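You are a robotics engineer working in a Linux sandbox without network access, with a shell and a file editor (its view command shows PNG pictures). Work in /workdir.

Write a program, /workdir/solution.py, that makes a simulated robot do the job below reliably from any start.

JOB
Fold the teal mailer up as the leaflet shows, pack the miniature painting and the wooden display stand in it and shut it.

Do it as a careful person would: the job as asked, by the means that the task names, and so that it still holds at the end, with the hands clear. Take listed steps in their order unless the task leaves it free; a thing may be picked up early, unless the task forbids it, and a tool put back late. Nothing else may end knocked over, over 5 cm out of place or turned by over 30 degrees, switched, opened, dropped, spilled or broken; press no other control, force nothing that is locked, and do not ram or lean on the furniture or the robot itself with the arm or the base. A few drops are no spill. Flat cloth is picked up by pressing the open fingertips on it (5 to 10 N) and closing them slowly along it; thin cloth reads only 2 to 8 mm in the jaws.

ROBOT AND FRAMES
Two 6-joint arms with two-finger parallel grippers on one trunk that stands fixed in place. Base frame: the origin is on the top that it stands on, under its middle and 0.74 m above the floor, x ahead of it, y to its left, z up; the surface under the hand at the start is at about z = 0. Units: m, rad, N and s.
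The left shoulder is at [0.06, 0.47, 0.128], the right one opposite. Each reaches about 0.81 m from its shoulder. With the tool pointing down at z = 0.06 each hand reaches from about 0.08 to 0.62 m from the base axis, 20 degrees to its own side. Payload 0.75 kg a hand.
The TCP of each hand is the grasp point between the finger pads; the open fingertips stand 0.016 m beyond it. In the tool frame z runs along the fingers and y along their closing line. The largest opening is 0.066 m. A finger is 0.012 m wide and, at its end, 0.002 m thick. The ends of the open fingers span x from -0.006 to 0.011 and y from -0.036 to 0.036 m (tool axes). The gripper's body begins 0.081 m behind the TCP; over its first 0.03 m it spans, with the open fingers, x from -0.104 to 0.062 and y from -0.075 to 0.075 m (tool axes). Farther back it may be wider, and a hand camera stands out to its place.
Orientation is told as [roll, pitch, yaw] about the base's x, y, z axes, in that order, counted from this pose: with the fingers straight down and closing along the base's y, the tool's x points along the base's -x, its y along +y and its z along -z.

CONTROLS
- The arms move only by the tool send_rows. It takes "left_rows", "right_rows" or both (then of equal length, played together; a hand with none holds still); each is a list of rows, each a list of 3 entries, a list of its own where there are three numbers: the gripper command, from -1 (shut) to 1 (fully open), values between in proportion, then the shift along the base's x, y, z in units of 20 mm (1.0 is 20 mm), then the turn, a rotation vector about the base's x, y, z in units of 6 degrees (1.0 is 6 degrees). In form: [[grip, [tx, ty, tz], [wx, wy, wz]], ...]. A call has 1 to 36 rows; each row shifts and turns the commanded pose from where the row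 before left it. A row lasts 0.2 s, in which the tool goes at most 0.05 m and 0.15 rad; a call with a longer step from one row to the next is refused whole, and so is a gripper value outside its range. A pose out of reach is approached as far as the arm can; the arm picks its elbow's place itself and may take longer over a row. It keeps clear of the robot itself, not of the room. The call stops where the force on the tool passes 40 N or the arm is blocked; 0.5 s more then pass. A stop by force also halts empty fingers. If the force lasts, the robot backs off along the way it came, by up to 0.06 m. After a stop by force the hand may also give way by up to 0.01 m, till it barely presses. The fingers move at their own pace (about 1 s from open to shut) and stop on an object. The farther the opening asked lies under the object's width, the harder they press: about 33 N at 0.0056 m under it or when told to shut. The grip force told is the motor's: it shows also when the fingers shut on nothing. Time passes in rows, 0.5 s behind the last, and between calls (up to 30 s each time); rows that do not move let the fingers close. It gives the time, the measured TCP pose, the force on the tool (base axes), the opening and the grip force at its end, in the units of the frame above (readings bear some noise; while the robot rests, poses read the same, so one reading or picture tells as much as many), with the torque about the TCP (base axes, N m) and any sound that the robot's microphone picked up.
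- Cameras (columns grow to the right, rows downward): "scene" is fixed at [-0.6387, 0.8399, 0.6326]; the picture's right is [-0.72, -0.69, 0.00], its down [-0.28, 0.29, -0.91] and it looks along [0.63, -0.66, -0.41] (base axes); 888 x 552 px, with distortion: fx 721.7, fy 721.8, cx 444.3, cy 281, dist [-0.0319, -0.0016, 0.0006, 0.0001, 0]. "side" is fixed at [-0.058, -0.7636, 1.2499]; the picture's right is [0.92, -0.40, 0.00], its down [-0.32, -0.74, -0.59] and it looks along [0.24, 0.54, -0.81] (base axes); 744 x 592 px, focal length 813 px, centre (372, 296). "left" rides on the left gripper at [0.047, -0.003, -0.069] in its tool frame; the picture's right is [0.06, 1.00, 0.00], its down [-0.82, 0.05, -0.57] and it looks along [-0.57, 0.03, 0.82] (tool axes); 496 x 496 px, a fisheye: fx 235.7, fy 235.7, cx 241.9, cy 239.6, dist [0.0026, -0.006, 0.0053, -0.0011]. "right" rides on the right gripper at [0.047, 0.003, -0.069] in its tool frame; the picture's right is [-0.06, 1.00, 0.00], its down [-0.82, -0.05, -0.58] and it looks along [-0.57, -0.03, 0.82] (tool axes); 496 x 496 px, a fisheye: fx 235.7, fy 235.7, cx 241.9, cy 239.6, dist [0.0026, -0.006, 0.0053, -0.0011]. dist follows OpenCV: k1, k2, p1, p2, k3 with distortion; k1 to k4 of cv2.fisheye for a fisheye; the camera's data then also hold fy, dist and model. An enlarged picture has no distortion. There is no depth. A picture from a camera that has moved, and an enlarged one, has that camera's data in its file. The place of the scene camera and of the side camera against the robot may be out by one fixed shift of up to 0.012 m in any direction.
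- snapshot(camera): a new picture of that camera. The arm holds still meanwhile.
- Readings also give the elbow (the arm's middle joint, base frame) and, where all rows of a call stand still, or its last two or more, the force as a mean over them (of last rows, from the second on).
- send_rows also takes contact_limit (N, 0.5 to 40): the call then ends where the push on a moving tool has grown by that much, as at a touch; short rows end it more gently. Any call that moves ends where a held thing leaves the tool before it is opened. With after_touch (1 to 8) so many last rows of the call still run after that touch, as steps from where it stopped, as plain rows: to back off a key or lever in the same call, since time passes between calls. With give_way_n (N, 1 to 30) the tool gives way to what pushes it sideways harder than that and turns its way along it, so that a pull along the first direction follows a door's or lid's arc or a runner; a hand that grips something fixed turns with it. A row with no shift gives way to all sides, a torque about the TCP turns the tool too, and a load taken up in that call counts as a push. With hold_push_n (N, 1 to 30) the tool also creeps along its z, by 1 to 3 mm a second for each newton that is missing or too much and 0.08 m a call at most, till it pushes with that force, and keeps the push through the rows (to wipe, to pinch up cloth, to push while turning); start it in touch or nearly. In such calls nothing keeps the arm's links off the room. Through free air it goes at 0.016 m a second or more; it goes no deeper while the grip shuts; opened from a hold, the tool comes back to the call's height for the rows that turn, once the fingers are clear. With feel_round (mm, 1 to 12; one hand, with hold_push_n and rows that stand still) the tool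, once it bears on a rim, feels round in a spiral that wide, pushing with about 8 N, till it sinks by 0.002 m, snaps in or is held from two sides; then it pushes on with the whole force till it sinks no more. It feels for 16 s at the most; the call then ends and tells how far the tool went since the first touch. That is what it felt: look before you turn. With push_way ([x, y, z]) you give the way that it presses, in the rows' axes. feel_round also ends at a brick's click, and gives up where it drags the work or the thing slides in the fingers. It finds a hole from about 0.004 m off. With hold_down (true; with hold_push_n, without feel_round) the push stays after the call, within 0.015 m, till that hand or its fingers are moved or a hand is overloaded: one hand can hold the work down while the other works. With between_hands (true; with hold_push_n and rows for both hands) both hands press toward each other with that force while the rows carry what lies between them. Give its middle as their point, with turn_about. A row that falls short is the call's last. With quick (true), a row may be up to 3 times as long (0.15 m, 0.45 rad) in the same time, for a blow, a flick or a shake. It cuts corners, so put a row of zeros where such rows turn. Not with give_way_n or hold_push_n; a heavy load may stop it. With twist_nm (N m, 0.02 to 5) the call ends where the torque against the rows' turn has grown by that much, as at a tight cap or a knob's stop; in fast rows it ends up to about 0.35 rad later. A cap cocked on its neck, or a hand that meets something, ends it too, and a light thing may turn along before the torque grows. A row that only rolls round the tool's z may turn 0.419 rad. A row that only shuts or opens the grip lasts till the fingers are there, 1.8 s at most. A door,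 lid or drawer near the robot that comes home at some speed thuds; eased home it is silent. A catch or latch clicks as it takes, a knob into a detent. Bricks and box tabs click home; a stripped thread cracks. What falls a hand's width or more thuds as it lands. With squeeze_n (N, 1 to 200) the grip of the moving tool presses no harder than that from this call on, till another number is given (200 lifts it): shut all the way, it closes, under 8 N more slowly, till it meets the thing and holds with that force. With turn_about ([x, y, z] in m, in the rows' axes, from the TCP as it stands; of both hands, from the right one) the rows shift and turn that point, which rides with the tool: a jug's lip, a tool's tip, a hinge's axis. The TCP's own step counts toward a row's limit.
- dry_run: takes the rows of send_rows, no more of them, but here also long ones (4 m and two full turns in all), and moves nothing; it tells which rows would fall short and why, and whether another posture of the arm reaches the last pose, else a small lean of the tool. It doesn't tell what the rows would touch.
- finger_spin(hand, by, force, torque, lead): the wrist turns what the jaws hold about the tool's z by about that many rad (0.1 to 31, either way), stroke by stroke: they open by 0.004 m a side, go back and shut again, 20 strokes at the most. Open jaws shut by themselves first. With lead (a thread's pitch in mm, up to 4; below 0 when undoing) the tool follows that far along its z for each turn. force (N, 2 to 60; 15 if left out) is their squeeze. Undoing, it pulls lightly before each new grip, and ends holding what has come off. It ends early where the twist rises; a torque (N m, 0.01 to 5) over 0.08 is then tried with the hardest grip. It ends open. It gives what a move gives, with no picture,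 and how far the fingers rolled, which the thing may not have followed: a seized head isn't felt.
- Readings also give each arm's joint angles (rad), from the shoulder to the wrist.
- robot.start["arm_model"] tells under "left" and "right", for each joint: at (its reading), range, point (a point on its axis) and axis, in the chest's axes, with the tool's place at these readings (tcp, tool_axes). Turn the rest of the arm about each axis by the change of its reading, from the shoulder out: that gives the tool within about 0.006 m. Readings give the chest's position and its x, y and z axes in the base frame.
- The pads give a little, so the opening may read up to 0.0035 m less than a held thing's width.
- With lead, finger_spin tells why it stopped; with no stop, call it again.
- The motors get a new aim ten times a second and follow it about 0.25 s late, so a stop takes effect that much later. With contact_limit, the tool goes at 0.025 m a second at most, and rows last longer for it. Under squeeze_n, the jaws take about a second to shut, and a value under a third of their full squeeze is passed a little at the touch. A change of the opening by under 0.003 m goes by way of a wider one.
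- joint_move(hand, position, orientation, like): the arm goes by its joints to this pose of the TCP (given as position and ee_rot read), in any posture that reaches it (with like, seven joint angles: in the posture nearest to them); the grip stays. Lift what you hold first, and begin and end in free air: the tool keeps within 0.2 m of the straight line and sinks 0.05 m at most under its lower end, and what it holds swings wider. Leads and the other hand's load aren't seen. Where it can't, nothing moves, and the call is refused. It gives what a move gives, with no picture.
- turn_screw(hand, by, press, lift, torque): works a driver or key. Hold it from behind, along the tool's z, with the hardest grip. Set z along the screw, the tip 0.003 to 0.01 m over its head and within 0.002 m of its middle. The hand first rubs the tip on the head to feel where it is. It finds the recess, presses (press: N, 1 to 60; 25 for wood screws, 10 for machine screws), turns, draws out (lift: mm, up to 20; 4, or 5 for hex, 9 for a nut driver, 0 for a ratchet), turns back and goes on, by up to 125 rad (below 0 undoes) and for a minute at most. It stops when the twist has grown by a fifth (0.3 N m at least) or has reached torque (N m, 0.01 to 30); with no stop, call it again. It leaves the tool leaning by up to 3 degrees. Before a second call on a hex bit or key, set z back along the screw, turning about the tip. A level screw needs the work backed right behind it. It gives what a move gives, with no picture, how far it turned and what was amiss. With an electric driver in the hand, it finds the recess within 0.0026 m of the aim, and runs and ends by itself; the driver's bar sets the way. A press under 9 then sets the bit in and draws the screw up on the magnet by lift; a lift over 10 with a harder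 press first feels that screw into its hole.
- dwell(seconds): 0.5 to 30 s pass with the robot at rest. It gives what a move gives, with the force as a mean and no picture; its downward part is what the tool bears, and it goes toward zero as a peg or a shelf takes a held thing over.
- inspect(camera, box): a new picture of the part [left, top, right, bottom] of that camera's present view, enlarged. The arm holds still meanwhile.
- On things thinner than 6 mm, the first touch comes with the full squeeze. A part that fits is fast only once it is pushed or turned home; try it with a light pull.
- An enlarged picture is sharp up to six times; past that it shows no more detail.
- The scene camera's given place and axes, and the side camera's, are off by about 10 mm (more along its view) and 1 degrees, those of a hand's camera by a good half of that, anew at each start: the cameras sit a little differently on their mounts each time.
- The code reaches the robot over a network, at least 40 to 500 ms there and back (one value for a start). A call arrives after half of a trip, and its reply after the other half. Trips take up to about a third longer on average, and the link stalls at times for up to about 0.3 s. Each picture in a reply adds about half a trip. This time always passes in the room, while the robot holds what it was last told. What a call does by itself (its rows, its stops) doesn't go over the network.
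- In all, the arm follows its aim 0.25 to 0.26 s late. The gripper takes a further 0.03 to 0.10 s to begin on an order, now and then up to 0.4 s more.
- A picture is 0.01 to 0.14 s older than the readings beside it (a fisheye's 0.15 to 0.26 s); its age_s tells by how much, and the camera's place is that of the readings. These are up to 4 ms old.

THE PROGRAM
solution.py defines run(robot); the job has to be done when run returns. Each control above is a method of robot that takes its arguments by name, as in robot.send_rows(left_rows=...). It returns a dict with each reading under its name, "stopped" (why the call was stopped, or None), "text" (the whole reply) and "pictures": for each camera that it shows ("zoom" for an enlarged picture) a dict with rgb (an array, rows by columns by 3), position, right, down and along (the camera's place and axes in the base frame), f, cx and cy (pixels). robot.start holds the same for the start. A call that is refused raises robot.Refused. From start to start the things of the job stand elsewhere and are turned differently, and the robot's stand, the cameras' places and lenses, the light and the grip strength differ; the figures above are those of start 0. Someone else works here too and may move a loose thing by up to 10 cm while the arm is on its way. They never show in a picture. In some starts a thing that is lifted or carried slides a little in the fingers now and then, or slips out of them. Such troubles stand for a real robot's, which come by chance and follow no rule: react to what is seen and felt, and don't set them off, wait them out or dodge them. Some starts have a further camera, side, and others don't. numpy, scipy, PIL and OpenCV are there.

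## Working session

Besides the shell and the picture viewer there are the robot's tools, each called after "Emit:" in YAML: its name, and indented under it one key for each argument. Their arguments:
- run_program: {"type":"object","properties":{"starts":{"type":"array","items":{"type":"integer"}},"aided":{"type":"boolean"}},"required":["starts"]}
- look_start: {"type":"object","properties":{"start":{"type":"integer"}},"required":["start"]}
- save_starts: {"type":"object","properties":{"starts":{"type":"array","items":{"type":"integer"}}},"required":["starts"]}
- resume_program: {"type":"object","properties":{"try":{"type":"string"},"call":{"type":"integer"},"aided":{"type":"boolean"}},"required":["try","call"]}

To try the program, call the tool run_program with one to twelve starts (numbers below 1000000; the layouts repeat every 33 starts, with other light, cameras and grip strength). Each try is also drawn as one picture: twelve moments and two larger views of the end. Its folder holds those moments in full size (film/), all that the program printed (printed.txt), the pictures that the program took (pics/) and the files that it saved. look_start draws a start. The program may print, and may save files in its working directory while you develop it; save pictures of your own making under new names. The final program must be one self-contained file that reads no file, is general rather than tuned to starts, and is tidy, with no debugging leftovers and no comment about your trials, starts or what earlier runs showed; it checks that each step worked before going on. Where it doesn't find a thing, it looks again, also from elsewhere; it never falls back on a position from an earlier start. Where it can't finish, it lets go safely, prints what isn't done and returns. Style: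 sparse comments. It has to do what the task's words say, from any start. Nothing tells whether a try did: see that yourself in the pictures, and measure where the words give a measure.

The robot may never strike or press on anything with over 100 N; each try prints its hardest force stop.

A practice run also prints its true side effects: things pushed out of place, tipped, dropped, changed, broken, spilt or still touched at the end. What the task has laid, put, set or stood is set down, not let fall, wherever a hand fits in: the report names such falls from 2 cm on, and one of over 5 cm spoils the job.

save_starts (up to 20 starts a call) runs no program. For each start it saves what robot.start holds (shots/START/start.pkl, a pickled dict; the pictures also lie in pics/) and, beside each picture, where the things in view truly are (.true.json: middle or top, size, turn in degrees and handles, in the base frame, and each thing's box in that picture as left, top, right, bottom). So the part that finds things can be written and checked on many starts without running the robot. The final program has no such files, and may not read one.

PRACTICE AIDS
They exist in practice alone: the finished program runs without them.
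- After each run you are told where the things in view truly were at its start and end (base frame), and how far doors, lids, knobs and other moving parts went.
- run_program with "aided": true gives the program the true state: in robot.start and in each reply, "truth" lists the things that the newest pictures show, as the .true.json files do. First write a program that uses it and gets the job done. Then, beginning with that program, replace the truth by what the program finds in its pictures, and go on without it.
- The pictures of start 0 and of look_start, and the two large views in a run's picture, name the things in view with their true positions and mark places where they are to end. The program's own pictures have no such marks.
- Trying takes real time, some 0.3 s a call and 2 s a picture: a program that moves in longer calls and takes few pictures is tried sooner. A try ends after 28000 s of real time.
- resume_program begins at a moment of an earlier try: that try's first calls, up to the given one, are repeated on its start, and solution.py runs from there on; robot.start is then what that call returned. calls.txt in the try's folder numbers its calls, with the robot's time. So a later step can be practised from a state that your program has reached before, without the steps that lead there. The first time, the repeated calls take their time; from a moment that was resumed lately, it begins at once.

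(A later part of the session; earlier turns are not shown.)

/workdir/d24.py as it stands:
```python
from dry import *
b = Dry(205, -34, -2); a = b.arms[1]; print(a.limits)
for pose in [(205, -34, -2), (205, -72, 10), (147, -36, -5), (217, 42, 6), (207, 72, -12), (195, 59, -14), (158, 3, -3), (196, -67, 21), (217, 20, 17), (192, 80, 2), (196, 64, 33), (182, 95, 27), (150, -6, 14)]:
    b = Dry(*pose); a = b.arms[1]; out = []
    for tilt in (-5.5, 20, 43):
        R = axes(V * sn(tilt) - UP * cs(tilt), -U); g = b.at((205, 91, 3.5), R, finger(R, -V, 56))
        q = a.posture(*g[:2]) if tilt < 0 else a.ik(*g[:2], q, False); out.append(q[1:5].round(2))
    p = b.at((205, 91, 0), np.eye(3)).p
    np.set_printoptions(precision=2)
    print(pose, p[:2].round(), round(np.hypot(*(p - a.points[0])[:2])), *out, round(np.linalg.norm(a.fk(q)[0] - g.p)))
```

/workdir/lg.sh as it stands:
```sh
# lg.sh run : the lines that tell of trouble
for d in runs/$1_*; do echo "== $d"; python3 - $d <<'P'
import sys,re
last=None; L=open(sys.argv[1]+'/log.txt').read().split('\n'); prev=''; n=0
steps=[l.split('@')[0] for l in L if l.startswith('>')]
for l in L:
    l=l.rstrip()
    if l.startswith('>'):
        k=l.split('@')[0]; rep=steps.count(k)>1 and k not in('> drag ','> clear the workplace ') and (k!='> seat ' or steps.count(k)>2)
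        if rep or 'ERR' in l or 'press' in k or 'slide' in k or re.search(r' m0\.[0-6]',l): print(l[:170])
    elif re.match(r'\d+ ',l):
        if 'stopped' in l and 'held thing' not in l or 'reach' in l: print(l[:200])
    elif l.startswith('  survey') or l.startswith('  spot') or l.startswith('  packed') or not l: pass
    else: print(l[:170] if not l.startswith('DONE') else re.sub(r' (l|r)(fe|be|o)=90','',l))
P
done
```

Emit:
run_program:
  starts: [190,193,194,195,223,226,227,228]
  aided: true

```text
start 190: the program ran to its end; ended at 1003 s after 492 calls; force stops 0; side effects: none; picture: runs/084_start190/film.png
truly, at the start (base frame, m): teal mailer middle [0.205, -0.034, 0.002], turned -92.0 degrees; miniature painting middle [0.392, 0.305, 0.008], turned 82.0 degrees; teal mailer inside top [0.209, -0.034, 0.003], turned -92.0 degrees; wooden display stand middle [0.037, -0.244, 0.008], turned -3.0 degrees; teal mailer left back ear middle [0.305, 0.098, 0.002], turned to 0.0 degrees (shut 90.0, open 0.0); teal mailer right back ear middle [0.298, -0.172, 0.002], turned to 0.0 degrees (shut 90.0, open 0.0); teal mailer right lid wing middle [0.398, -0.16, 0.002], turned to 0.0 degrees (shut 90.0, open 0.0); teal mailer left lid wing middle [0.404, 0.081, 0.002], turned to 0.0 degrees (shut 90.0, open 0.0); teal mailer back wall middle [0.303, -0.037, 0.002], turned to -0.0 degrees (shut 90.0, open 0.0); teal mailer lid middle [0.399, -0.04, 0.002], turned to -0.0 degrees (shut 90.0, open 0.0); teal mailer left wall top middle [0.21, 0.141, 0.002], turned to 0.0 degrees (shut 90.0, open 0.0); teal mailer left outer wall middle [0.209, 0.106, 0.002], turned to 0.0 degrees (shut 90.0, open 0.0); teal mailer left inner wall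 middle [0.211, 0.175, 0.002], turned to 0.0 degrees (shut 90.0, open 0.0); teal mailer right outer wall middle [0.201, -0.174, 0.002], turned to 0.0 degrees (shut 90.0, open 0.0); teal mailer right wall top middle [0.2, -0.209, 0.002], turned to 0.0 degrees (shut 90.0, open 0.0); teal mailer tuck flap middle [0.492, -0.042, 0.002], turned to -0.0 degrees (shut 90.0, open 0.0)
truly, at the end (base frame, m): teal mailer middle [0.249, 0.013, 0.002], turned -95.0 degrees; miniature painting middle [0.252, 0.046, 0.011], turned 177.0 degrees; teal mailer inside top [0.253, 0.013, 0.003], turned -95.0 degrees; wooden display stand middle [0.249, -0.021, 0.011], turned -5.0 degrees; teal mailer left wall top middle [0.259, 0.118, 0.064], turned to 94.1 degrees (shut 90.0, open 0.0); teal mailer right wall top middle [0.24, -0.092, 0.064], turned to 93.2 degrees (shut 90.0, open 0.0); teal mailer left front ear middle [0.221, 0.121, 0.033], turned to 89.6 degrees (shut 90.0, open 0.0); teal mailer left outer wall middle [0.259, 0.121, 0.033], turned to 89.6 degrees (shut 90.0, open 0.0); teal mailer left lid wing middle [0.258, 0.11, 0.039], turned to 89.0 degrees (shut 90.0, open 0.0); teal mailer right front ear middle [0.202, -0.088, 0.033], turned to 89.6 degrees (shut 90.0, open 0.0); teal mailer left inner wall middle [0.258, 0.114, 0.033], turned to 85.2 degrees (shut 90.0, open 0.0); teal mailer right outer wall middle [0.24, -0.095, 0.033], turned to 89.6 degrees (shut 90.0, open 0.0); teal mailer right lid wing middle [0.24, -0.084, 0.039], turned to 89.0 degrees (shut 90.0, open 0.0); teal mailer right inner wall middle [0.24, -0.088, 0.033], turned to 86.2 degrees (shut 90.0, open 0.0); teal mailer left back ear middle [0.295, 0.114, 0.031], turned to 89.6 degrees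 (shut 90.0, open 0.0); teal mailer right back ear middle [0.276, -0.095, 0.031], turned to 89.6 degrees (shut 90.0, open 0.0)
truly, parts that move: teal mailer left back ear turns from 90 (shut) to 0 (open) degrees: 0 at the start, 0 to 137.8 on the way, 89.6 at the end; teal mailer right back ear turns from 90 (shut) to 0 (open) degrees: 0 at the start, 0 to 141 on the way, 89.6 at the end; teal mailer right lid wing turns from 90 (shut) to 0 (open) degrees: 0 at the start, 0 to 154.5 on the way, 89 at the end; teal mailer left lid wing turns from 90 (shut) to 0 (open) degrees: 0 at the start, 0 to 157.1 on the way, 89 at the end; teal mailer back wall turns from 90 (shut) to 0 (open) degrees: -0 at the start, -0.1 to 129 on the way, 91.2 at the end; teal mailer lid turns from 90 (shut) to 0 (open) degrees: -0 at the start, -3.6 to 90.8 on the way, 90.8 at the end; teal mailer left wall top turns from 90 (shut) to 0 (open) degrees: 0 at the start, 0 to 98.3 on the way, 94.1 at the end; teal mailer left outer wall turns from 90 (shut) to 0 (open) degrees: 0 at the start, 0 to 90.4 on the way, 89.6 at the end

start 193: the program ran to its end; ended at 943 s after 445 calls; force stops 0; side effects: none; picture: runs/084_start193/film.png
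truly, at the start (base frame, m): teal mailer middle [0.207, 0.072, 0.002], turned -102.0 degrees; miniature painting middle [0.377, 0.336, 0.008], turned -109.0 degrees; teal mailer inside top [0.211, 0.071, 0.003], turned -102.0 degrees; wooden display stand middle [0.089, -0.282, 0.008], turned -140.0 degrees; teal mailer right back ear middle [0.274, -0.08, 0.002], turned to 0.0 degrees (shut 90.0, open 0.0); teal mailer right lid wing middle [0.374, -0.086, 0.002], turned to 0.0 degrees (shut 90.0, open 0.0); teal mailer back wall middle [0.303, 0.052, 0.002], turned to -0.0 degrees (shut 90.0, open 0.0); teal mailer right outer wall middle [0.178, -0.065, 0.002], turned to 0.0 degrees (shut 90.0, open 0.0); teal mailer lid middle [0.397, 0.033, 0.002], turned to -0.0 degrees (shut 90.0, open 0.0); teal mailer left back ear middle [0.329, 0.184, 0.002], turned to 0.0 degrees (shut 90.0, open 0.0); teal mailer right wall top middle [0.171, -0.099, 0.002], turned to 0.0 degrees (shut 90.0, open 0.0); teal mailer left inner wall middle [0.249, 0.277, 0.002], turned to 0.0 degrees (shut 90.0, open 0.0); teal mailer left wall top middle [0.242, 0.243, 0.002], turned to 0.0 degrees (shut 90.0, open 0.0); teal mailer right inner wall middle [0.164, -0.133, 0.002], turned to 0.0 degrees (shut 90.0, open 0.0); teal mailer left lid wing middle [0.423, 0.15, 0.002], turned to 0.0 degrees (shut 90.0, open 0.0); teal mailer left outer wall middle [0.235, 0.209, 0.002], turned to 0.0 degrees (shut 90.0, open 0.0)
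truly, at the end (base frame, m): teal mailer middle [0.252, 0.05, 0.002], turned -98.0 degrees; miniature painting middle [0.255, 0.084, 0.011], turned -6.0 degrees; teal mailer inside top [0.256, 0.049, 0.003], turned -98.0 degrees; wooden display stand middle [0.25, 0.013, 0.011], turned 172.0 degrees; teal mailer left wall top middle [0.265, 0.154, 0.064], turned to 94.8 degrees (shut 90.0, open 0.0); teal mailer left front ear middle [0.228, 0.159, 0.033], turned to 89.6 degrees (shut 90.0, open 0.0); teal mailer left lid wing middle [0.264, 0.146, 0.039], turned to 89.1 degrees (shut 90.0, open 0.0); teal mailer left outer wall middle [0.266, 0.157, 0.033], turned to 89.6 degrees (shut 90.0, open 0.0); teal mailer left inner wall middle [0.265, 0.15, 0.033], turned to 84.8 degrees (shut 90.0, open 0.0); teal mailer left back ear middle [0.301, 0.149, 0.031], turned to 89.6 degrees (shut 90.0, open 0.0); teal mailer right wall top middle [0.238, -0.055, 0.064], turned to 93.4 degrees (shut 90.0, open 0.0); teal mailer lid middle [0.252, 0.05, 0.062], turned to 90.8 degrees (shut 90.0, open 0.0); teal mailer front wall middle [0.184, 0.059, 0.033], turned to 87.4 degrees (shut 90.0, open 0.0); teal mailer tuck flap middle [0.188, 0.058, 0.032], turned to 88.8 degrees (shut 90.0, open 0.0); orange colour block middle [0.338, -0.24, 0.008], turned -7.0 degrees; teal mailer right outer wall middle [0.237, -0.058, 0.033], turned to 89.6 degrees (shut 90.0, open 0.0)
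truly, parts that move: teal mailer right back ear turns from 90 (shut) to 0 (open) degrees: 0 at the start, -0.2 to 136.6 on the way, 89.6 at the end; teal mailer right lid wing turns from 90 (shut) to 0 (open) degrees: 0 at the start, 0 to 157.5 on the way, 89.4 at the end; teal mailer back wall turns from 90 (shut) to 0 (open) degrees: -0 at the start, -0.1 to 91.2 on the way, 91.2 at the end; teal mailer right outer wall turns from 90 (shut) to 0 (open) degrees: 0 at the start, 0 to 90.4 on the way, 89.6 at the end; teal mailer lid turns from 90 (shut) to 0 (open) degrees: -0 at the start, -1.5 to 90.8 on the way, 90.8 at the end; teal mailer left back ear turns from 90 (shut) to 0 (open) degrees: 0 at the start, 0 to 133.9 on the way, 89.6 at the end; teal mailer right wall top turns from 90 (shut) to 0 (open) degrees: 0 at the start, 0 to 99.6 on the way, 93.4 at the end; teal mailer left inner wall turns from 90 (shut) to 0 (open) degrees: 0 at the start, 0 to 110.4 on the way, 84.8 at the end

start 194: the program ran to its end; ended at 1126 s after 539 calls; force stops 0; side effects: none; picture: runs/084_start194/film.png
truly, at the start (base frame, m): teal mailer middle [0.205, -0.072, 0.002], turned -80.0 degrees; miniature painting middle [0.282, 0.329, 0.008], turned -61.0 degrees; teal mailer inside top [0.209, -0.071, 0.003], turned -80.0 degrees; wooden display stand middle [0.242, -0.379, 0.008], turned 79.0 degrees; teal mailer left lid wing middle [0.377, 0.081, 0.002], turned to 0.0 degrees (shut 90.0, open 0.0); teal mailer left back ear middle [0.277, 0.078, 0.002], turned to 0.0 degrees (shut 90.0, open 0.0); teal mailer lid middle [0.397, -0.038, 0.002], turned to -0.0 degrees (shut 90.0, open 0.0); teal mailer back wall middle [0.302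, -0.055, 0.002], turned to -0.0 degrees (shut 90.0, open 0.0); teal mailer tuck flap middle [0.488, -0.022, 0.002], turned to -0.0 degrees (shut 90.0, open 0.0); teal mailer left outer wall middle [0.181, 0.066, 0.002], turned to 0.0 degrees (shut 90.0, open 0.0); leaflet middle [0.511, -0.42, 0.133], turned -88.0 degrees; orange colour block middle [0.338, -0.34, 0.008], turned -7.0 degrees; teal mailer left wall top middle [0.175, 0.1, 0.002], turned to 0.0 degrees (shut 90.0, open 0.0); teal mailer left inner wall middle [0.169, 0.134, 0.002], turned to 0.0 degrees (shut 90.0, open 0.0); blue colour block middle [0.538, 0.12, 0.008], turned -177.0 degrees; teal mailer right lid wing middle [0.419, -0.156, 0.002], turned to 0.0 degrees (shut 90.0, open 0.0)
truly, at the end (base frame, m): teal mailer middle [0.244, 0.014, 0.002], turned -95.0 degrees; miniature painting middle [0.249, 0.052, 0.011], turned -6.0 degrees; teal mailer inside top [0.248, 0.013, 0.003], turned -95.0 degrees; wooden display stand middle [0.239, -0.02, 0.011], turned -5.0 degrees; teal mailer right wall top middle [0.234, -0.091, 0.064], turned to 94.2 degrees (shut 90.0, open 0.0); teal mailer left wall top middle [0.254, 0.118, 0.064], turned to 94.9 degrees (shut 90.0, open 0.0); teal mailer left front ear middle [0.216, 0.122, 0.033], turned to 89.6 degrees (shut 90.0, open 0.0); teal mailer right front ear middle [0.196, -0.087, 0.033], turned to 89.6 degrees (shut 90.0, open 0.0); teal mailer right outer wall middle [0.233, -0.094, 0.033], turned to 89.6 degrees (shut 90.0, open 0.0); teal mailer right lid wing middle [0.234, -0.083, 0.039], turned to 89.0 degrees (shut 90.0, open 0.0); teal mailer left lid wing middle [0.252, 0.111, 0.039], turned to 88.7 degrees (shut 90.0, open 0.0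); teal mailer left outer wall middle [0.254, 0.122, 0.033], turned to 89.6 degrees (shut 90.0, open 0.0); teal mailer right inner wall middle [0.234, -0.087, 0.033], turned to 85.2 degrees (shut 90.0, open 0.0); teal mailer left inner wall middle [0.253, 0.115, 0.033], turned to 84.8 degrees (shut 90.0, open 0.0); teal mailer left back ear middle [0.289, 0.115, 0.031], turned to 89.6 degrees (shut 90.0, open 0.0); orange colour block middle [0.338, -0.34, 0.008], turned -7.0 degrees
truly, parts that move: teal mailer left lid wing turns from 90 (shut) to 0 (open) degrees: 0 at the start, 0 to 154.2 on the way, 88.7 at the end; teal mailer left back ear turns from 90 (shut) to 0 (open) degrees: 0 at the start, 0 to 141.6 on the way, 89.6 at the end; teal mailer lid turns from 90 (shut) to 0 (open) degrees: -0 at the start, -2.4 to 90.8 on the way, 90.8 at the end; teal mailer back wall turns from 90 (shut) to 0 (open) degrees: -0 at the start, -0.1 to 127.9 on the way, 91.2 at the end; teal mailer tuck flap turns from 90 (shut) to 0 (open) degrees: -0 at the start, -0.4 to 117.9 on the way, 88.8 at the end; teal mailer left outer wall turns from 90 (shut) to 0 (open) degrees: 0 at the start, 0 to 90.4 on the way, 89.6 at the end; teal mailer left wall top turns from 90 (shut) to 0 (open) degrees: 0 at the start, 0 to 98.8 on the way, 94.9 at the end; teal mailer left inner wall turns from 90 (shut) to 0 (open) degrees: 0 at the start, 0 to 109.3 on the way, 84.8 at the end

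start 195: the program ran to its end; ended at 1047 s after 476 calls; force stops 0; side effects: none; picture: runs/084_start195/film.png
truly, at the start (base frame, m): teal mailer middle [0.175, 0.012, 0.002], turned -79.0 degrees; miniature painting middle [0.373, 0.26, 0.008], turned -33.0 degrees; teal mailer inside top [0.178, 0.012, 0.003], turned -79.0 degrees; wooden display stand middle [0.218, -0.396, 0.008], turned 164.0 degrees; orange colour block middle [0.338, -0.29, 0.008], turned -7.0 degrees; leaflet middle [0.512, -0.348, 0.133], turned -94.0 degrees; teal mailer right back ear middle [0.296, -0.101, 0.002], turned to 0.0 degrees (shut 90.0, open 0.0); teal mailer right lid wing middle [0.39, -0.068, 0.002], turned to 0.0 degrees (shut 90.0, open 0.0); teal mailer right inner wall middle [0.216, -0.193, 0.002], turned to 0.0 degrees (shut 90.0, open 0.0); teal mailer left lid wing middle [0.343, 0.168, 0.002], turned to 0.0 degrees (shut 90.0, open 0.0); teal mailer right wall top middle [0.209, -0.16, 0.002], turned to 0.0 degrees (shut 90.0, open 0.0); teal mailer left back ear middle [0.243, 0.163, 0.002], turned to 0.0 degrees (shut 90.0, open 0.0); teal mailer lid middle [0.365, 0.05, 0.002], turned to -0.0 degrees (shut 90.0, open 0.0); teal mailer right outer wall middle [0.202, -0.126, 0.002], turned to 0.0 degrees (shut 90.0, open 0.0); teal mailer back wall middle [0.271, 0.031, 0.002], turned to -0.0 degrees (shut 90.0, open 0.0); teal mailer tuck flap middle [0.456, 0.068, 0.002], turned to -0.0 degrees (shut 90.0, open 0.0)
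truly, at the end (base frame, m): teal mailer middle [0.235, 0.006, 0.002], turned -88.0 degrees; miniature painting middle [0.233, 0.041, 0.011], turned 2.0 degrees; teal mailer inside top [0.239, 0.007, 0.003], turned -88.0 degrees; wooden display stand middle [0.237, -0.03, 0.011], turned 5.0 degrees; teal mailer left wall top middle [0.232, 0.112, 0.064], turned to 94.9 degrees (shut 90.0, open 0.0); teal mailer right wall top middle [0.239, -0.099, 0.064], turned to 93.8 degrees (shut 90.0, open 0.0); teal mailer left front ear middle [0.194, 0.11, 0.033], turned to 89.6 degrees (shut 90.0, open 0.0); teal mailer right front ear middle [0.201, -0.1, 0.033], turned to 89.6 degrees (shut 90.0, open 0.0); teal mailer left outer wall middle [0.232, 0.115, 0.033], turned to 89.6 degrees (shut 90.0, open 0.0); teal mailer left lid wing middle [0.233, 0.104, 0.039], turned to 89.0 degrees (shut 90.0, open 0.0); teal mailer right outer wall middle [0.239, -0.102, 0.033], turned to 89.6 degrees (shut 90.0, open 0.0); teal mailer left inner wall middle [0.232, 0.108, 0.033], turned to 84.5 degrees (shut 90.0, open 0.0); teal mailer right lid wing middle [0.239, -0.091, 0.039], turned to 89.8 degrees (shut 90.0, open 0.0); teal mailer right inner wall middle [0.238, -0.095, 0.033], turned to 85.6 degrees (shut 90.0, open 0.0); teal mailer left back ear middle [0.268, 0.113, 0.032], turned to 89.6 degrees (shut 90.0, open 0.0); teal mailer right back ear middle [0.275, -0.097, 0.032], turned to 89.6 degrees (shut 90.0, open 0.0)
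truly, parts that move: teal mailer right back ear turns from 90 (shut) to 0 (open) degrees: 0 at the start, 0 to 140.3 on the way, 89.6 at the end; teal mailer right lid wing turns from 90 (shut) to 0 (open) degrees: 0 at the start, 0 to 153.3 on the way, 89.8 at the end; teal mailer right inner wall turns from 90 (shut) to 0 (open) degrees: 0 at the start, 0 to 108.7 on the way, 85.6 at the end; teal mailer left lid wing turns from 90 (shut) to 0 (open) degrees: 0 at the start, 0 to 157.3 on the way, 89 at the end; teal mailer right wall top turns from 90 (shut) to 0 (open) degrees: 0 at the start, 0 to 99.6 on the way, 93.8 at the end; teal mailer left back ear turns from 90 (shut) to 0 (open) degrees: 0 at the start, 0 to 140.3 on the way, 89.6 at the end; teal mailer lid turns from 90 (shut) to 0 (open) degrees: -0 at the start, -2.1 to 92.1 on the way, 92 at the end; teal mailer right outer wall turns from 90 (shut) to 0 (open) degrees: 0 at the start, 0 to 90.4 on the way, 89.6 at the end

start 223: the program ran to its end; ended at 1069 s after 460 calls; force stops 0; side effects: none; picture: runs/084_start223/film.png
truly, at the start (base frame, m): teal mailer middle [0.205, -0.034, 0.002], turned -92.0 degrees; miniature painting middle [0.392, 0.305, 0.008], turned 82.0 degrees; teal mailer inside top [0.209, -0.034, 0.003], turned -92.0 degrees; wooden display stand middle [0.037, -0.244, 0.008], turned -3.0 degrees; teal mailer left back ear middle [0.305, 0.098, 0.002], turned to 0.0 degrees (shut 90.0, open 0.0); teal mailer right back ear middle [0.298, -0.172, 0.002], turned to 0.0 degrees (shut 90.0, open 0.0); teal mailer right lid wing middle [0.398, -0.16, 0.002], turned to 0.0 degrees (shut 90.0, open 0.0); teal mailer left lid wing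 middle [0.404, 0.081, 0.002], turned to 0.0 degrees (shut 90.0, open 0.0); teal mailer back wall middle [0.303, -0.037, 0.002], turned to -0.0 degrees (shut 90.0, open 0.0); teal mailer left wall top middle [0.21, 0.141, 0.002], turned to 0.0 degrees (shut 90.0, open 0.0); teal mailer right outer wall middle [0.201, -0.174, 0.002], turned to 0.0 degrees (shut 90.0, open 0.0); teal mailer left outer wall middle [0.209, 0.106, 0.002], turned to 0.0 degrees (shut 90.0, open 0.0); teal mailer left inner wall middle [0.211, 0.175, 0.002], turned to 0.0 degrees (shut 90.0, open 0.0); teal mailer right wall top middle [0.2, -0.209, 0.002], turned to 0.0 degrees (shut 90.0, open 0.0); teal mailer lid middle [0.399, -0.04, 0.002], turned to -0.0 degrees (shut 90.0, open 0.0); teal mailer right inner wall middle [0.199, -0.243, 0.002], turned to 0.0 degrees (shut 90.0, open 0.0)
truly, at the end (base frame, m): teal mailer middle [0.244, 0.008, 0.002], turned -93.0 degrees; miniature painting middle [0.246, 0.043, 0.011], turned 179.0 degrees; teal mailer inside top [0.248, 0.008, 0.003], turned -93.0 degrees; wooden display stand middle [0.241, -0.026, 0.011], turned -4.0 degrees; teal mailer left wall top middle [0.25, 0.113, 0.064], turned to 93.9 degrees (shut 90.0, open 0.0); teal mailer right wall top middle [0.238, -0.097, 0.064], turned to 92.6 degrees (shut 90.0, open 0.0); teal mailer left front ear middle [0.212, 0.115, 0.033], turned to 89.6 degrees (shut 90.0, open 0.0); teal mailer left outer wall middle [0.25, 0.116, 0.033], turned to 89.6 degrees (shut 90.0, open 0.0); teal mailer right front ear middle [0.2, -0.095, 0.033], turned to 89.6 degrees (shut 90.0, open 0.0); teal mailer left lid wing middle [0.254, 0.105, 0.039], turned to 89.0 degrees (shut 90.0, open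 0.0); teal mailer left inner wall middle [0.25, 0.109, 0.033], turned to 85.5 degrees (shut 90.0, open 0.0); teal mailer right outer wall middle [0.238, -0.1, 0.033], turned to 89.6 degrees (shut 90.0, open 0.0); teal mailer right lid wing middle [0.242, -0.089, 0.039], turned to 89.0 degrees (shut 90.0, open 0.0); teal mailer right inner wall middle [0.238, -0.093, 0.033], turned to 86.7 degrees (shut 90.0, open 0.0); teal mailer left back ear middle [0.288, 0.111, 0.033], turned to 89.6 degrees (shut 90.0, open 0.0); teal mailer right back ear middle [0.276, -0.099, 0.033], turned to 89.6 degrees (shut 90.0, open 0.0)
truly, parts that move: teal mailer left back ear turns from 90 (shut) to 0 (open) degrees: 0 at the start, 0 to 139.6 on the way, 89.6 at the end; teal mailer right back ear turns from 90 (shut) to 0 (open) degrees: 0 at the start, 0 to 138.8 on the way, 89.6 at the end; teal mailer right lid wing turns from 90 (shut) to 0 (open) degrees: 0 at the start, 0 to 153.7 on the way, 89 at the end; teal mailer left lid wing turns from 90 (shut) to 0 (open) degrees: 0 at the start, 0 to 158.1 on the way, 89 at the end; teal mailer back wall turns from 90 (shut) to 0 (open) degrees: -0 at the start, -0.1 to 126.8 on the way, 86.7 at the end; teal mailer left wall top turns from 90 (shut) to 0 (open) degrees: 0 at the start, -0.1 to 98.4 on the way, 93.9 at the end; teal mailer right outer wall turns from 90 (shut) to 0 (open) degrees: 0 at the start, 0 to 90.4 on the way, 89.6 at the end; teal mailer left outer wall turns from 90 (shut) to 0 (open) degrees: 0 at the start, 0 to 90.4 on the way, 89.6 at the end

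start 226: the program ran to its end; ended at 1017 s after 457 calls; force stops 0; side effects: none; picture: runs/084_start226/film.png
truly, at the start (base frame, m): teal mailer middle [0.207, 0.072, 0.002], turned -102.0 degrees; miniature painting middle [0.377, 0.336, 0.008], turned -109.0 degrees; teal mailer inside top [0.211, 0.071, 0.003], turned -102.0 degrees; wooden display stand middle [0.089, -0.282, 0.008], turned -140.0 degrees; teal mailer right lid wing middle [0.374, -0.086, 0.002], turned to 0.0 degrees (shut 90.0, open 0.0); teal mailer lid middle [0.397, 0.033, 0.002], turned to -0.0 degrees (shut 90.0, open 0.0); teal mailer right back ear middle [0.274, -0.08, 0.002], turned to 0.0 degrees (shut 90.0, open 0.0); teal mailer back wall middle [0.303, 0.052, 0.002], turned to -0.0 degrees (shut 90.0, open 0.0); teal mailer tuck flap middle [0.488, 0.014, 0.002], turned to -0.0 degrees (shut 90.0, open 0.0); teal mailer right outer wall middle [0.178, -0.065, 0.002], turned to 0.0 degrees (shut 90.0, open 0.0); orange colour block middle [0.338, -0.24, 0.008], turned -7.0 degrees; teal mailer right wall top middle [0.171, -0.099, 0.002], turned to 0.0 degrees (shut 90.0, open 0.0); teal mailer left lid wing middle [0.423, 0.15, 0.002], turned to 0.0 degrees (shut 90.0, open 0.0); blue colour block middle [0.538, 0.22, 0.008], turned -177.0 degrees; teal mailer left back ear middle [0.329, 0.184, 0.002], turned to 0.0 degrees (shut 90.0, open 0.0); teal mailer right inner wall middle [0.164, -0.133, 0.002], turned to 0.0 degrees (shut 90.0, open 0.0)
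truly, at the end (base frame, m): teal mailer middle [0.261, 0.048, 0.002], turned -92.0 degrees; miniature painting middle [0.264, 0.083, 0.011], turned -1.0 degrees; teal mailer inside top [0.265, 0.048, 0.003], turned -92.0 degrees; wooden display stand middle [0.263, 0.014, 0.011], turned -2.0 degrees; teal mailer left wall top middle [0.264, 0.153, 0.064], turned to 94.9 degrees (shut 90.0, open 0.0); teal mailer left front ear middle [0.226, 0.154, 0.033], turned to 89.6 degrees (shut 90.0, open 0.0); teal mailer left lid wing middle [0.263, 0.145, 0.039], turned to 89.3 degrees (shut 90.0, open 0.0); teal mailer left outer wall middle [0.264, 0.157, 0.033], turned to 89.6 degrees (shut 90.0, open 0.0); teal mailer left inner wall middle [0.264, 0.15, 0.033], turned to 85.4 degrees (shut 90.0, open 0.0); teal mailer left back ear middle [0.3, 0.152, 0.031], turned to 89.6 degrees (shut 90.0, open 0.0); teal mailer right wall top middle [0.258, -0.057, 0.065], turned to 90.0 degrees (shut 90.0, open 0.0); teal mailer lid middle [0.261, 0.048, 0.062], turned to 90.8 degrees (shut 90.0, open 0.0); orange colour block middle [0.338, -0.24, 0.008], turned -7.0 degrees; teal mailer front wall middle [0.193, 0.05, 0.033], turned to 87.5 degrees (shut 90.0, open 0.0); teal mailer right front ear middle [0.22, -0.056, 0.033], turned to 89.6 degrees (shut 90.0, open 0.0); teal mailer tuck flap middle [0.197, 0.05, 0.032], turned to 88.8 degrees (shut 90.0, open 0.0)
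truly, parts that move: teal mailer right lid wing turns from 90 (shut) to 0 (open) degrees: 0 at the start, -1.2 to 156.4 on the way, 89.2 at the end; teal mailer lid turns from 90 (shut) to 0 (open) degrees: -0 at the start, -2.6 to 90.8 on the way, 90.8 at the end; teal mailer right back ear turns from 90 (shut) to 0 (open) degrees: 0 at the start, -0.2 to 139 on the way, 89.6 at the end; teal mailer back wall turns from 90 (shut) to 0 (open) degrees: -0 at the start, -0.1 to 91.2 on the way, 91.2 at the end; teal mailer tuck flap turns from 90 (shut) to 0 (open) degrees: -0 at the start, -0 to 124.2 on the way, 88.8 at the end; teal mailer right outer wall turns from 90 (shut) to 0 (open) degrees: 0 at the start, 0 to 90.4 on the way, 89.5 at the end; teal mailer right wall top turns from 90 (shut) to 0 (open) degrees: 0 at the start, 0 to 98.6 on the way, 90 at the end; teal mailer left lid wing turns from 90 (shut) to 0 (open) degrees: 0 at the start, 0 to 158.2 on the way, 89.3 at the end

start 227: the program ran to its end; ended at 1158 s after 567 calls; force stops 0; side effects: none; picture: runs/084_start227/film.png
truly, at the start (base frame, m): teal mailer middle [0.205, -0.072, 0.002], turned -80.0 degrees; miniature painting middle [0.282, 0.329, 0.008], turned -61.0 degrees; teal mailer inside top [0.209, -0.071, 0.003], turned -80.0 degrees; wooden display stand middle [0.242, -0.379, 0.008], turned 79.0 degrees; teal mailer left lid wing middle [0.377, 0.081, 0.002], turned to 0.0 degrees (shut 90.0, open 0.0); teal mailer left back ear middle [0.277, 0.078, 0.002], turned to 0.0 degrees (shut 90.0, open 0.0); teal mailer lid middle [0.397, -0.038, 0.002], turned to -0.0 degrees (shut 90.0, open 0.0); teal mailer back wall middle [0.302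, -0.055, 0.002], turned to -0.0 degrees (shut 90.0, open 0.0); teal mailer left outer wall middle [0.181, 0.066, 0.002], turned to 0.0 degrees (shut 90.0, open 0.0); teal mailer tuck flap middle [0.488, -0.022, 0.002], turned to -0.0 degrees (shut 90.0, open 0.0); teal mailer left wall top middle [0.175, 0.1, 0.002], turned to 0.0 degrees (shut 90.0, open 0.0); teal mailer left inner wall middle [0.169, 0.134, 0.002], turned to 0.0 degrees (shut 90.0, open 0.0); blue colour block middle [0.538, 0.12, 0.008], turned -177.0 degrees; teal mailer right back ear middle [0.324, -0.188, 0.002], turned to 0.0 degrees (shut 90.0, open 0.0); teal mailer right outer wall middle [0.23, -0.21, 0.002], turned to 0.0 degrees (shut 90.0, open 0.0); teal mailer right lid wing middle [0.419, -0.156, 0.002], turned to 0.0 degrees (shut 90.0, open 0.0)
truly, at the end (base frame, m): teal mailer middle [0.256, 0.021, 0.002], turned -95.0 degrees; miniature painting middle [0.257, 0.054, 0.011], turned -4.0 degrees; teal mailer inside top [0.26, 0.02, 0.003], turned -95.0 degrees; wooden display stand middle [0.25, -0.016, 0.011], turned -4.0 degrees; teal mailer left wall top middle [0.265, 0.125, 0.064], turned to 94.9 degrees (shut 90.0, open 0.0); teal mailer right wall top middle [0.247, -0.084, 0.064], turned to 93.7 degrees (shut 90.0, open 0.0); teal mailer left front ear middle [0.227, 0.129, 0.033], turned to 89.6 degrees (shut 90.0, open 0.0); teal mailer left lid wing middle [0.264, 0.118, 0.039], turned to 88.8 degrees (shut 90.0, open 0.0); teal mailer left outer wall middle [0.265, 0.129, 0.033], turned to 89.6 degrees (shut 90.0, open 0.0); teal mailer right front ear middle [0.209, -0.081, 0.033], turned to 89.6 degrees (shut 90.0, open 0.0); teal mailer left inner wall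 middle [0.265, 0.122, 0.033], turned to 85.1 degrees (shut 90.0, open 0.0); teal mailer right outer wall middle [0.247, -0.088, 0.033], turned to 89.6 degrees (shut 90.0, open 0.0); teal mailer right lid wing middle [0.247, -0.076, 0.039], turned to 89.0 degrees (shut 90.0, open 0.0); teal mailer right inner wall middle [0.247, -0.08, 0.033], turned to 85.7 degrees (shut 90.0, open 0.0); teal mailer right back ear middle [0.283, -0.087, 0.031], turned to 89.6 degrees (shut 90.0, open 0.0); teal mailer left back ear middle [0.301, 0.122, 0.031], turned to 89.6 degrees (shut 90.0, open 0.0)
truly, parts that move: teal mailer left lid wing turns from 90 (shut) to 0 (open) degrees: 0 at the start, 0 to 154.5 on the way, 88.8 at the end; teal mailer left back ear turns from 90 (shut) to 0 (open) degrees: 0 at the start, 0 to 135 on the way, 89.6 at the end; teal mailer lid turns from 90 (shut) to 0 (open) degrees: -0 at the start, -2.2 to 90.8 on the way, 90.8 at the end; teal mailer back wall turns from 90 (shut) to 0 (open) degrees: -0 at the start, -0 to 131.5 on the way, 91.2 at the end; teal mailer left outer wall turns from 90 (shut) to 0 (open) degrees: 0 at the start, 0 to 90.4 on the way, 89.6 at the end; teal mailer tuck flap turns from 90 (shut) to 0 (open) degrees: -0 at the start, -0.4 to 118 on the way, 88.7 at the end; teal mailer left wall top turns from 90 (shut) to 0 (open) degrees: 0 at the start, 0 to 98.6 on the way, 94.9 at the end; teal mailer left inner wall turns from 90 (shut) to 0 (open) degrees: 0 at the start, 0 to 109.4 on the way, 85.1 at the end

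start 228: the program ran to its end; ended at 1023 s after 475 calls; force stops 0; side effects: none; picture: runs/084_start228/film.png
truly, at the start (base frame, m): teal mailer middle [0.175, 0.012, 0.002], turned -79.0 degrees; miniature painting middle [0.373, 0.26, 0.008], turned -33.0 degrees; teal mailer inside top [0.178, 0.012, 0.003], turned -79.0 degrees; wooden display stand middle [0.218, -0.396, 0.008], turned 164.0 degrees; teal mailer right back ear middle [0.296, -0.101, 0.002], turned to 0.0 degrees (shut 90.0, open 0.0); teal mailer lid middle [0.365, 0.05, 0.002], turned to -0.0 degrees (shut 90.0, open 0.0); teal mailer right outer wall middle [0.202, -0.126, 0.002], turned to 0.0 degrees (shut 90.0, open 0.0); teal mailer right wall top middle [0.209, -0.16, 0.002], turned to 0.0 degrees (shut 90.0, open 0.0); teal mailer left lid wing middle [0.343, 0.168, 0.002], turned to 0.0 degrees (shut 90.0, open 0.0); teal mailer back wall middle [0.271, 0.031, 0.002], turned to -0.0 degrees (shut 90.0, open 0.0); teal mailer right inner wall middle [0.216, -0.193, 0.002], turned to 0.0 degrees (shut 90.0, open 0.0); teal mailer left back ear middle [0.243, 0.163, 0.002], turned to 0.0 degrees (shut 90.0, open 0.0); teal mailer tuck flap middle [0.456, 0.068, 0.002], turned to -0.0 degrees (shut 90.0, open 0.0); teal mailer right lid wing middle [0.39, -0.068, 0.002], turned to 0.0 degrees (shut 90.0, open 0.0); teal mailer right front ear middle [0.106, -0.14, 0.002], turned to -0.0 degrees (shut 90.0, open 0.0); orange colour block middle [0.338, -0.29, 0.008], turned -7.0 degrees
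truly, at the end (base frame, m): teal mailer middle [0.235, 0.02, 0.002], turned -89.0 degrees; miniature painting middle [0.233, 0.056, 0.011], turned 1.0 degrees; teal mailer inside top [0.239, 0.02, 0.003], turned -89.0 degrees; wooden display stand middle [0.234, -0.014, 0.011], turned 1.0 degrees; teal mailer left wall top middle [0.233, 0.125, 0.064], turned to 94.5 degrees (shut 90.0, open 0.0); teal mailer right wall top middle [0.237, -0.085, 0.064], turned to 92.1 degrees (shut 90.0, open 0.0); teal mailer left front ear middle [0.194, 0.125, 0.034], turned to 89.6 degrees (shut 90.0, open 0.0); teal mailer left outer wall middle [0.233, 0.129, 0.033], turned to 89.6 degrees (shut 90.0, open 0.0); teal mailer left lid wing middle [0.232, 0.118, 0.039], turned to 89.0 degrees (shut 90.0, open 0.0); teal mailer left inner wall middle [0.233, 0.122, 0.033], turned to 84.8 degrees (shut 90.0, open 0.0); teal mailer right front ear middle [0.199, -0.086, 0.034], turned to 89.6 degrees (shut 90.0, open 0.0); teal mailer left back ear middle [0.269, 0.126, 0.031], turned to 89.6 degrees (shut 90.0, open 0.0); teal mailer right outer wall middle [0.237, -0.088, 0.033], turned to 89.6 degrees (shut 90.0, open 0.0); teal mailer right lid wing middle [0.237, -0.077, 0.039], turned to 89.0 degrees (shut 90.0, open 0.0); teal mailer right inner wall middle [0.237, -0.081, 0.033], turned to 87.2 degrees (shut 90.0, open 0.0); teal mailer right back ear middle [0.273, -0.084, 0.031], turned to 89.6 degrees (shut 90.0, open 0.0)
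truly, parts that move: teal mailer right back ear turns from 90 (shut) to 0 (open) degrees: 0 at the start, 0 to 140.5 on the way, 89.6 at the end; teal mailer lid turns from 90 (shut) to 0 (open) degrees: -0 at the start, -0.5 to 90.8 on the way, 90.8 at the end; teal mailer right outer wall turns from 90 (shut) to 0 (open) degrees: 0 at the start, 0 to 90.4 on the way, 89.6 at the end; teal mailer right wall top turns from 90 (shut) to 0 (open) degrees: 0 at the start, 0 to 98.9 on the way, 92.1 at the end; teal mailer left lid wing turns from 90 (shut) to 0 (open) degrees: 0 at the start, 0 to 156.7 on the way, 89 at the end; teal mailer back wall turns from 90 (shut) to 0 (open) degrees: -0 at the start, -0.1 to 130.4 on the way, 91.2 at the end; teal mailer right inner wall turns from 90 (shut) to 0 (open) degrees: 0 at the start, 0 to 108.8 on the way, 87.2 at the end; teal mailer left back ear turns from 90 (shut) to 0 (open) degrees: 0 at the start, 0 to 139.1 on the way, 89.6 at the end
```

```bash
cd /workdir; bash lg.sh 084 | cut -c1-200 | head -100
```

```text
== runs/084_start190
cal 24 [205. -34.  -2.] [-4.5 -0.8  0.6] sights [2.7 0.4] [2.2 0.5]
> pry up the left wing @49 M=194,-9,2,2,t0
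the left hand does not reach [391. 110.  25.]
> pry up the left wing @67
the left hand does not reach [390. 110.  25.]
> pry up the left wing @84 lw=1 M=192,-10,2,2,t0
> pry up the left wing @103 lw=19 M=192,-13,2,1,t0
DONE 1002.5 F=87 B=91 Lid=91 T=89 lt=94 li=85 lw=89 rt=93 ri=86 rw=89 M=249,13,2,-5,t0
== runs/084_start193
cal 24 [207.  72. -12.] [-8.5  2.7 -0.2] sights [1.9 0.2] [2.1 0.5]
DONE 943.0 F=87 B=91 Lid=91 T=89 lt=95 li=85 lw=89 rt=93 ri=86 rw=89 M=252,50,2,-8,t0
== runs/084_start194
cal 24 [205. -72.  10.] [ 0.1 -5.3 -1.2] sights [0.8 0.4] [1.5 0.5]
  aside painting [302. 347. -40.] [240.  14.   0.]
> pry up the left wing @76 M=195,-45,2,14,t0
> pry up the left wing @95
> fold in the left ears @209 F=78 B=60 Lid=0 lfe=-27 lbe=79 lw=30 M=242,-2,2,-5,t0
> fold in the left ears @229
> slide_box @239 F=82 lfe=-48 M=238,20,2,-3,t1
> fold in the left ears @259 F=79 lfe=82 M=241,17,2,-5,t0
DONE 1125.8 F=88 B=91 Lid=91 T=89 lt=95 li=85 lw=89 rt=94 ri=85 rw=89 M=244,14,2,-5,t0
== runs/084_start195
cal 24 [175.  12.  11.] [ 1.7 -4.2  0. ] sights [2.  0.4] [3.3 0.4]
  aside painting [365. 288. -38.] [240.  14.   0.]
DONE 1047.1 F=88 B=90 Lid=92 T=87 lt=95 li=84 lw=89 rt=94 ri=86 rw=90 M=235,6,2,2,t0
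== runs/084_start223
cal 24 [205. -34.  -2.] [-3.7 -0.8  0.5] sights [1.5 0.3] [2.2 0.5]
> pry up the left wing @49 M=193,-9,2,3,t0
> pry up the left wing @68
DONE 1069.2 F=87 B=87 Lid=95 T=84 lt=94 li=86 lw=89 rt=93 ri=87 rw=89 M=244,8,2,-3,t0
== runs/084_start226
cal 24 [207.  72. -12.] [-8.2  2.6 -0.2] sights [1.5 0.2] [2.2 0.5]
DONE 1017.4 F=88 B=91 Lid=91 T=89 lt=95 li=85 lw=89 rt=90 ri=89 rw=89 M=261,48,2,-2,t0
== runs/084_start227
cal 24 [205. -72.  10.] [-0.7 -5.8 -1.2] sights [0.5 0.3] [1.5 0.4]
  aside painting [303. 348. -40.] [240.  14.   0.]
> pry up the left wing @76 M=193,-48,2,13,t0
the left hand does not reach [368. 101.  22.]
> pry up the left wing @93
the left hand does not reach [368.  98.  21.]
> pry up the left wing @110 M=193,-53,2,14,t0
the left hand does not reach [367.  98.  21.]
> pry up the left wing @126 M=193,-55,2,13,t0
> pry up the left wing @144 lw=16 M=193,-62,2,13,t0
the painting is not where it was
> pack the painting @419   {lt: -12, li: 12, rt: -12, ri: 12}
> pack the painting @451   {lt: -12, li: 12, rt: -12, ri: 12}
> crease the right wing @530 Lid=3 lt=94 lw=53 rw=86 M=254,18,2,-3,t0 ERR[ 0.9 -2.7  0.2] {lt: -13, li: 12, rt: -12, ri: 12}
> tuck the lid in @566 B=91 Lid=91 T=89 lt=95 li=85 ri=86 rw=89 M=256,21,2,-5,t0 ERR[ 1.9 -3.  -0.1] {lt: -14, li: 13, rt: -13, ri: 12}
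DONE 1157.7 F=87 B=91 Lid=91 T=89 lt=95 li=85 lw=89 rt=94 ri=86 rw=89 M=256,21,2,-5,t0
== runs/084_start228
cal 24 [175.  12.  11.] [ 1.7 -3.3  0.1] sights [1.7 0.3] [2.1 0.4]
  aside painting [367. 285. -37.] [240.  14.   0.]
DONE 1022.6 F=86 B=91 Lid=91 T=89 lt=94 li=85 lw=89 rt=92 ri=87 rw=89 M=235,20,2,1,t0
```

```bash
cd /workdir; sed -n 1,30p runs/084_start190/log.txt | cut -c1-200; echo; grep -n -A26 'fold in the left ears @209' runs/084_start194/log.txt | cut -c1-200;  python3 d24.py | cut -c1-150
```

```text
cal 24 [205. -34.  -2.] [-4.5 -0.8  0.6] sights [2.7 0.4] [2.2 0.5]
  survey painting [392. 305.  82.] [-5.  1. -4.]
  survey display stand [  37. -244.   -3.] [-4. -2.  3.]
> clear the workplace @35 M=205,-34,2,-2,t0   
> pry up the left wing @49 M=194,-9,2,2,t0   
50 L[203 133 53] e[-2 1 0] F[-1 3 1] w58.4  
51 L[205 127 7] e[0 -1 -1] F[1 0 1] w58.4  
52 L[205 126 4] e[0 -1 1] F[0 2 13] w58.3  
53 L[206 122 5] e[1 2 0] F[-4 5 2] w58.5  
54 L[206 122 4] e[1 2 0] F[0 0 20] w58.0  
55 L[206 122 4] e[1 2 0] F[0 1 21] w57.7  
56 L[206 122 4] e[1 2 0] F[-2 1 21] w57.8  
57 L[206 122 3] e[1 2 0] F[-2 2 22] w58.0  
58 L[206 122 3] e[1 2 -1] F[-2 3 20] w58.0  
59 L[206 122 3] e[1 2 -1] F[-4 5 21] w57.9  
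60 L[206 122 3] e[1 2 -1] F[-2 4 20] w56.7  
the left hand does not reach [391. 110.  25.]
61 L[207 125 3] e[1 4 0] F[-6 11 20] w64.7 M=195,-10,2,2,t0 
62 L[200 131 84] e[-6 6 -19] F[1 -1 -3] w66.0 M=193,-10,2,2,t0 
> pry up the left wing @67    
the left hand does not reach [390. 110.  25.]
> pry up the left wing @84 lw=1 M=192,-10,2,2,t0   
> pry up the left wing @103 lw=19 M=192,-13,2,1,t0   
> lift the lid @119 B=38 Lid=1 lw=28 M=194,-12,2,0,t0   
> drag @134 B=34 lw=27 M=245,10,2,-4,t0   
> raise the front wall @150 F=22 B=30 Lid=0 lfe=-2   
> fold up the back wall @167 B=71 Lid=1 lfe=-1 lw=26 M=245,9,2,-4,t0   
> fold up the front wall @186 F=89 lfe=-21 rfe=-21 M=245,10,2,-4,t0   
> fold in the left ears @213 F=79 B=62 lfe=78 lbe=77 M=246,4,2,-5,t0   
> fold in the right ears @242 F=77 B=63 Lid=0 rfe=78 rbe=80 M=246,5,2,-5,t0   

29:> fold in the left ears @209 F=78 B=60 Lid=0 lfe=-27 lbe=79 lw=30 M=242,-2,2,-5,t0   
30-210 R[-83 -97 95] e[2 0 2] F[-1 1 2] w32.5  
31-211 R[-76 -62 45] e[-1 0 0] F[0 -4 2] w32.5  
32-212 R[-76 -61 45] e[0 1 0] F[-1 -2 0] w2.2 lfe=-28 M=240,-2,2,-5,t0 
33-213 R[-74 -61 45] e[-1 1 -1] F[-1 0 6] w2.2 F=82 lfe=-34 M=239,0,2,-5,t0 
34-214 R[-74 -61 45] e[-1 1 0] F[-1 -5 25] w2.2 F=81 
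35-215 L[-107 190 85] e[2 2 1] F[0 0 2] w0.2  
36-216 L[-106 137 45] e[3 -5 14] F[-8 20 30] w0.2 lfe=-61 ro=1 M=248,-8,3,-10,t1 
37-217 L[-38 71 42] e[-6 -3 0] F[-2 3 1] w0.2 F=83 lfe=-62 M=249,-9,2,-10,t0 
38-218 L[-32 72 43] e[0 -2 0] F[-4 3 1] w0.2  
39-219 L[-30 74 42] e[2 -1 0] F[-1 1 0] w0.2  
40-220 L[-30 74 42] e[2 -1 0] F[1 -1 0] w0.2  
41-221 dwell lfe=-61
42-222 L[-31 135 43] e[0 0 0] F[4 -3 -2] w0.2  
43-223 L[-28 187 102] e[-1 1 -1] F[-1 0 -4] w0.2  
44-224 R[-83 -105 106] e[-1 2 1] F[0 4 -2] w36.1 lfe=-49 ro=0 M=244,-10,2,-8,t0 
45-> fold in the left ears @229    
46-> slide_box @239 F=82 lfe=-48 M=238,20,2,-3,t1   
47-> fold in the left ears @259 F=79 lfe=82 M=241,17,2,-5,t0   
48-> fold in the right ears @286 B=61 rfe=81 rbe=81 M=243,18,2,-4,t0   
49-> raise the left wall @301 F=88 lfe=84 lbe=80 lo=44 lt=1 li=1 M=240,19,2,-4,t0   
50-321 L[2 103 14] e[2 -1 0] F[-2 5 0] w12.8 F=86 B=90 Lid=5 lfe=90 lbe=90 lo=90 lt=81 li=99 lw=23 M=242,17,2,-5,t0  heard: click, click
51-> roll in the left wall @328 Lid=1 M=240,17,2,-5,t0  {li: 6} 
52-> seat @339 lt=94 li=86 M=240,18,2,-5,t0  {lt: -13, li: 12} 
53-> raise the right wall @354 F=88 B=88 rfe=85 rbe=85 ro=45 rt=1 ri=1 M=240,17,2,-5,t0  {lt: -13, li: 12, rfe: -6} 
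54-372 R[ 1 -103 15] e[1 0 1] F[-1 -3 -1] w13.3 rfe=90 rbe=90 ro=90 rt=81 ri=98 M=241,17,2,-5,t0  heard: click, click
55-> roll in the right wall @379 M=241,19,2,-6,t0  {lt: -13, li: 12} 
[[-3.  -1.7  0.3 -3.   0.1 -3. ]
 [ 3.   1.2  3.   3.   2.1  3. ]]
(205, -34, -2) [413.  50.] 549 [0.69 1.25 0.08 1.14] [ 1.03  0.59 -0.22  1.79] [ 1.09  0.59 -0.39  2.04] 58
(205, -72, 10) [391.  53.] 532 [0.61 1.4  0.06 1.06] [ 0.95  0.75 -0.16  1.75] [ 1.42 -0.05 -0.35  2.45] 51
(147, -36, -5) [359.  37.] 526 [0.61 1.39 0.08 1.07] [ 0.89  0.86 -0.21  1.67] [ 1.36  0.06 -0.48  2.33] 31
(217, 42, 6) [411. 154.] 473 [0.45 1.67 0.09 0.96] [ 0.67  1.28 -0.22  1.47] [ 0.98  0.81 -0.43  1.97] 0
(207, 72, -12) [426. 118.] 508 [0.59 1.42 0.1  1.09] [ 0.77  1.1  -0.28  1.49] [ 1.06  0.66 -0.57  1.93] 0
(195, 59, -14) [416.  98.] 515 [0.61 1.38 0.1  1.1 ] [ 0.8   1.05 -0.28  1.52] [ 1.12  0.53 -0.58  1.98] 0
(158, 3, -3) [367.  83.] 494 [0.51 1.56 0.08 1.  ] [ 0.75  1.14 -0.21  1.54] [ 1.14  0.49 -0.46  2.12] 0
(196, -67, 21) [355.  91.] 480 [0.44 1.69 0.04 0.92] [ 0.72  1.18 -0.09  1.57] [ 1.24  0.3  -0.22  2.33] 0
(217, 20, 17) [386. 167.] 445 [0.36 1.83 0.07 0.88] [ 0.59  1.42 -0.16  1.44] [ 0.91  0.96 -0.3   1.97] 0
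(192, 80, 2) [394. 178.] 443 [0.38 1.79 0.1  0.92] [ 0.57  1.47 -0.24  1.37] [ 0.82  1.12 -0.44  1.82] 0
(196, 64, 33) [318. 252.] 338 [0.06 2.28 0.05 0.71] [ 0.3   1.92 -0.09  1.26] [ 0.57  1.59 -0.15  1.71] 0
(182, 95, 27) [323. 269.] 331 [0.05 2.29 0.08 0.72] [ 0.28  1.96 -0.14  1.23] [ 0.54  1.65 -0.23  1.67] 0
(150, -6, 14) [327. 132.] 431 [0.31 1.9  0.06 0.84] [ 0.55  1.49 -0.13  1.42] [ 0.86  1.04 -0.24  1.95] 0
```

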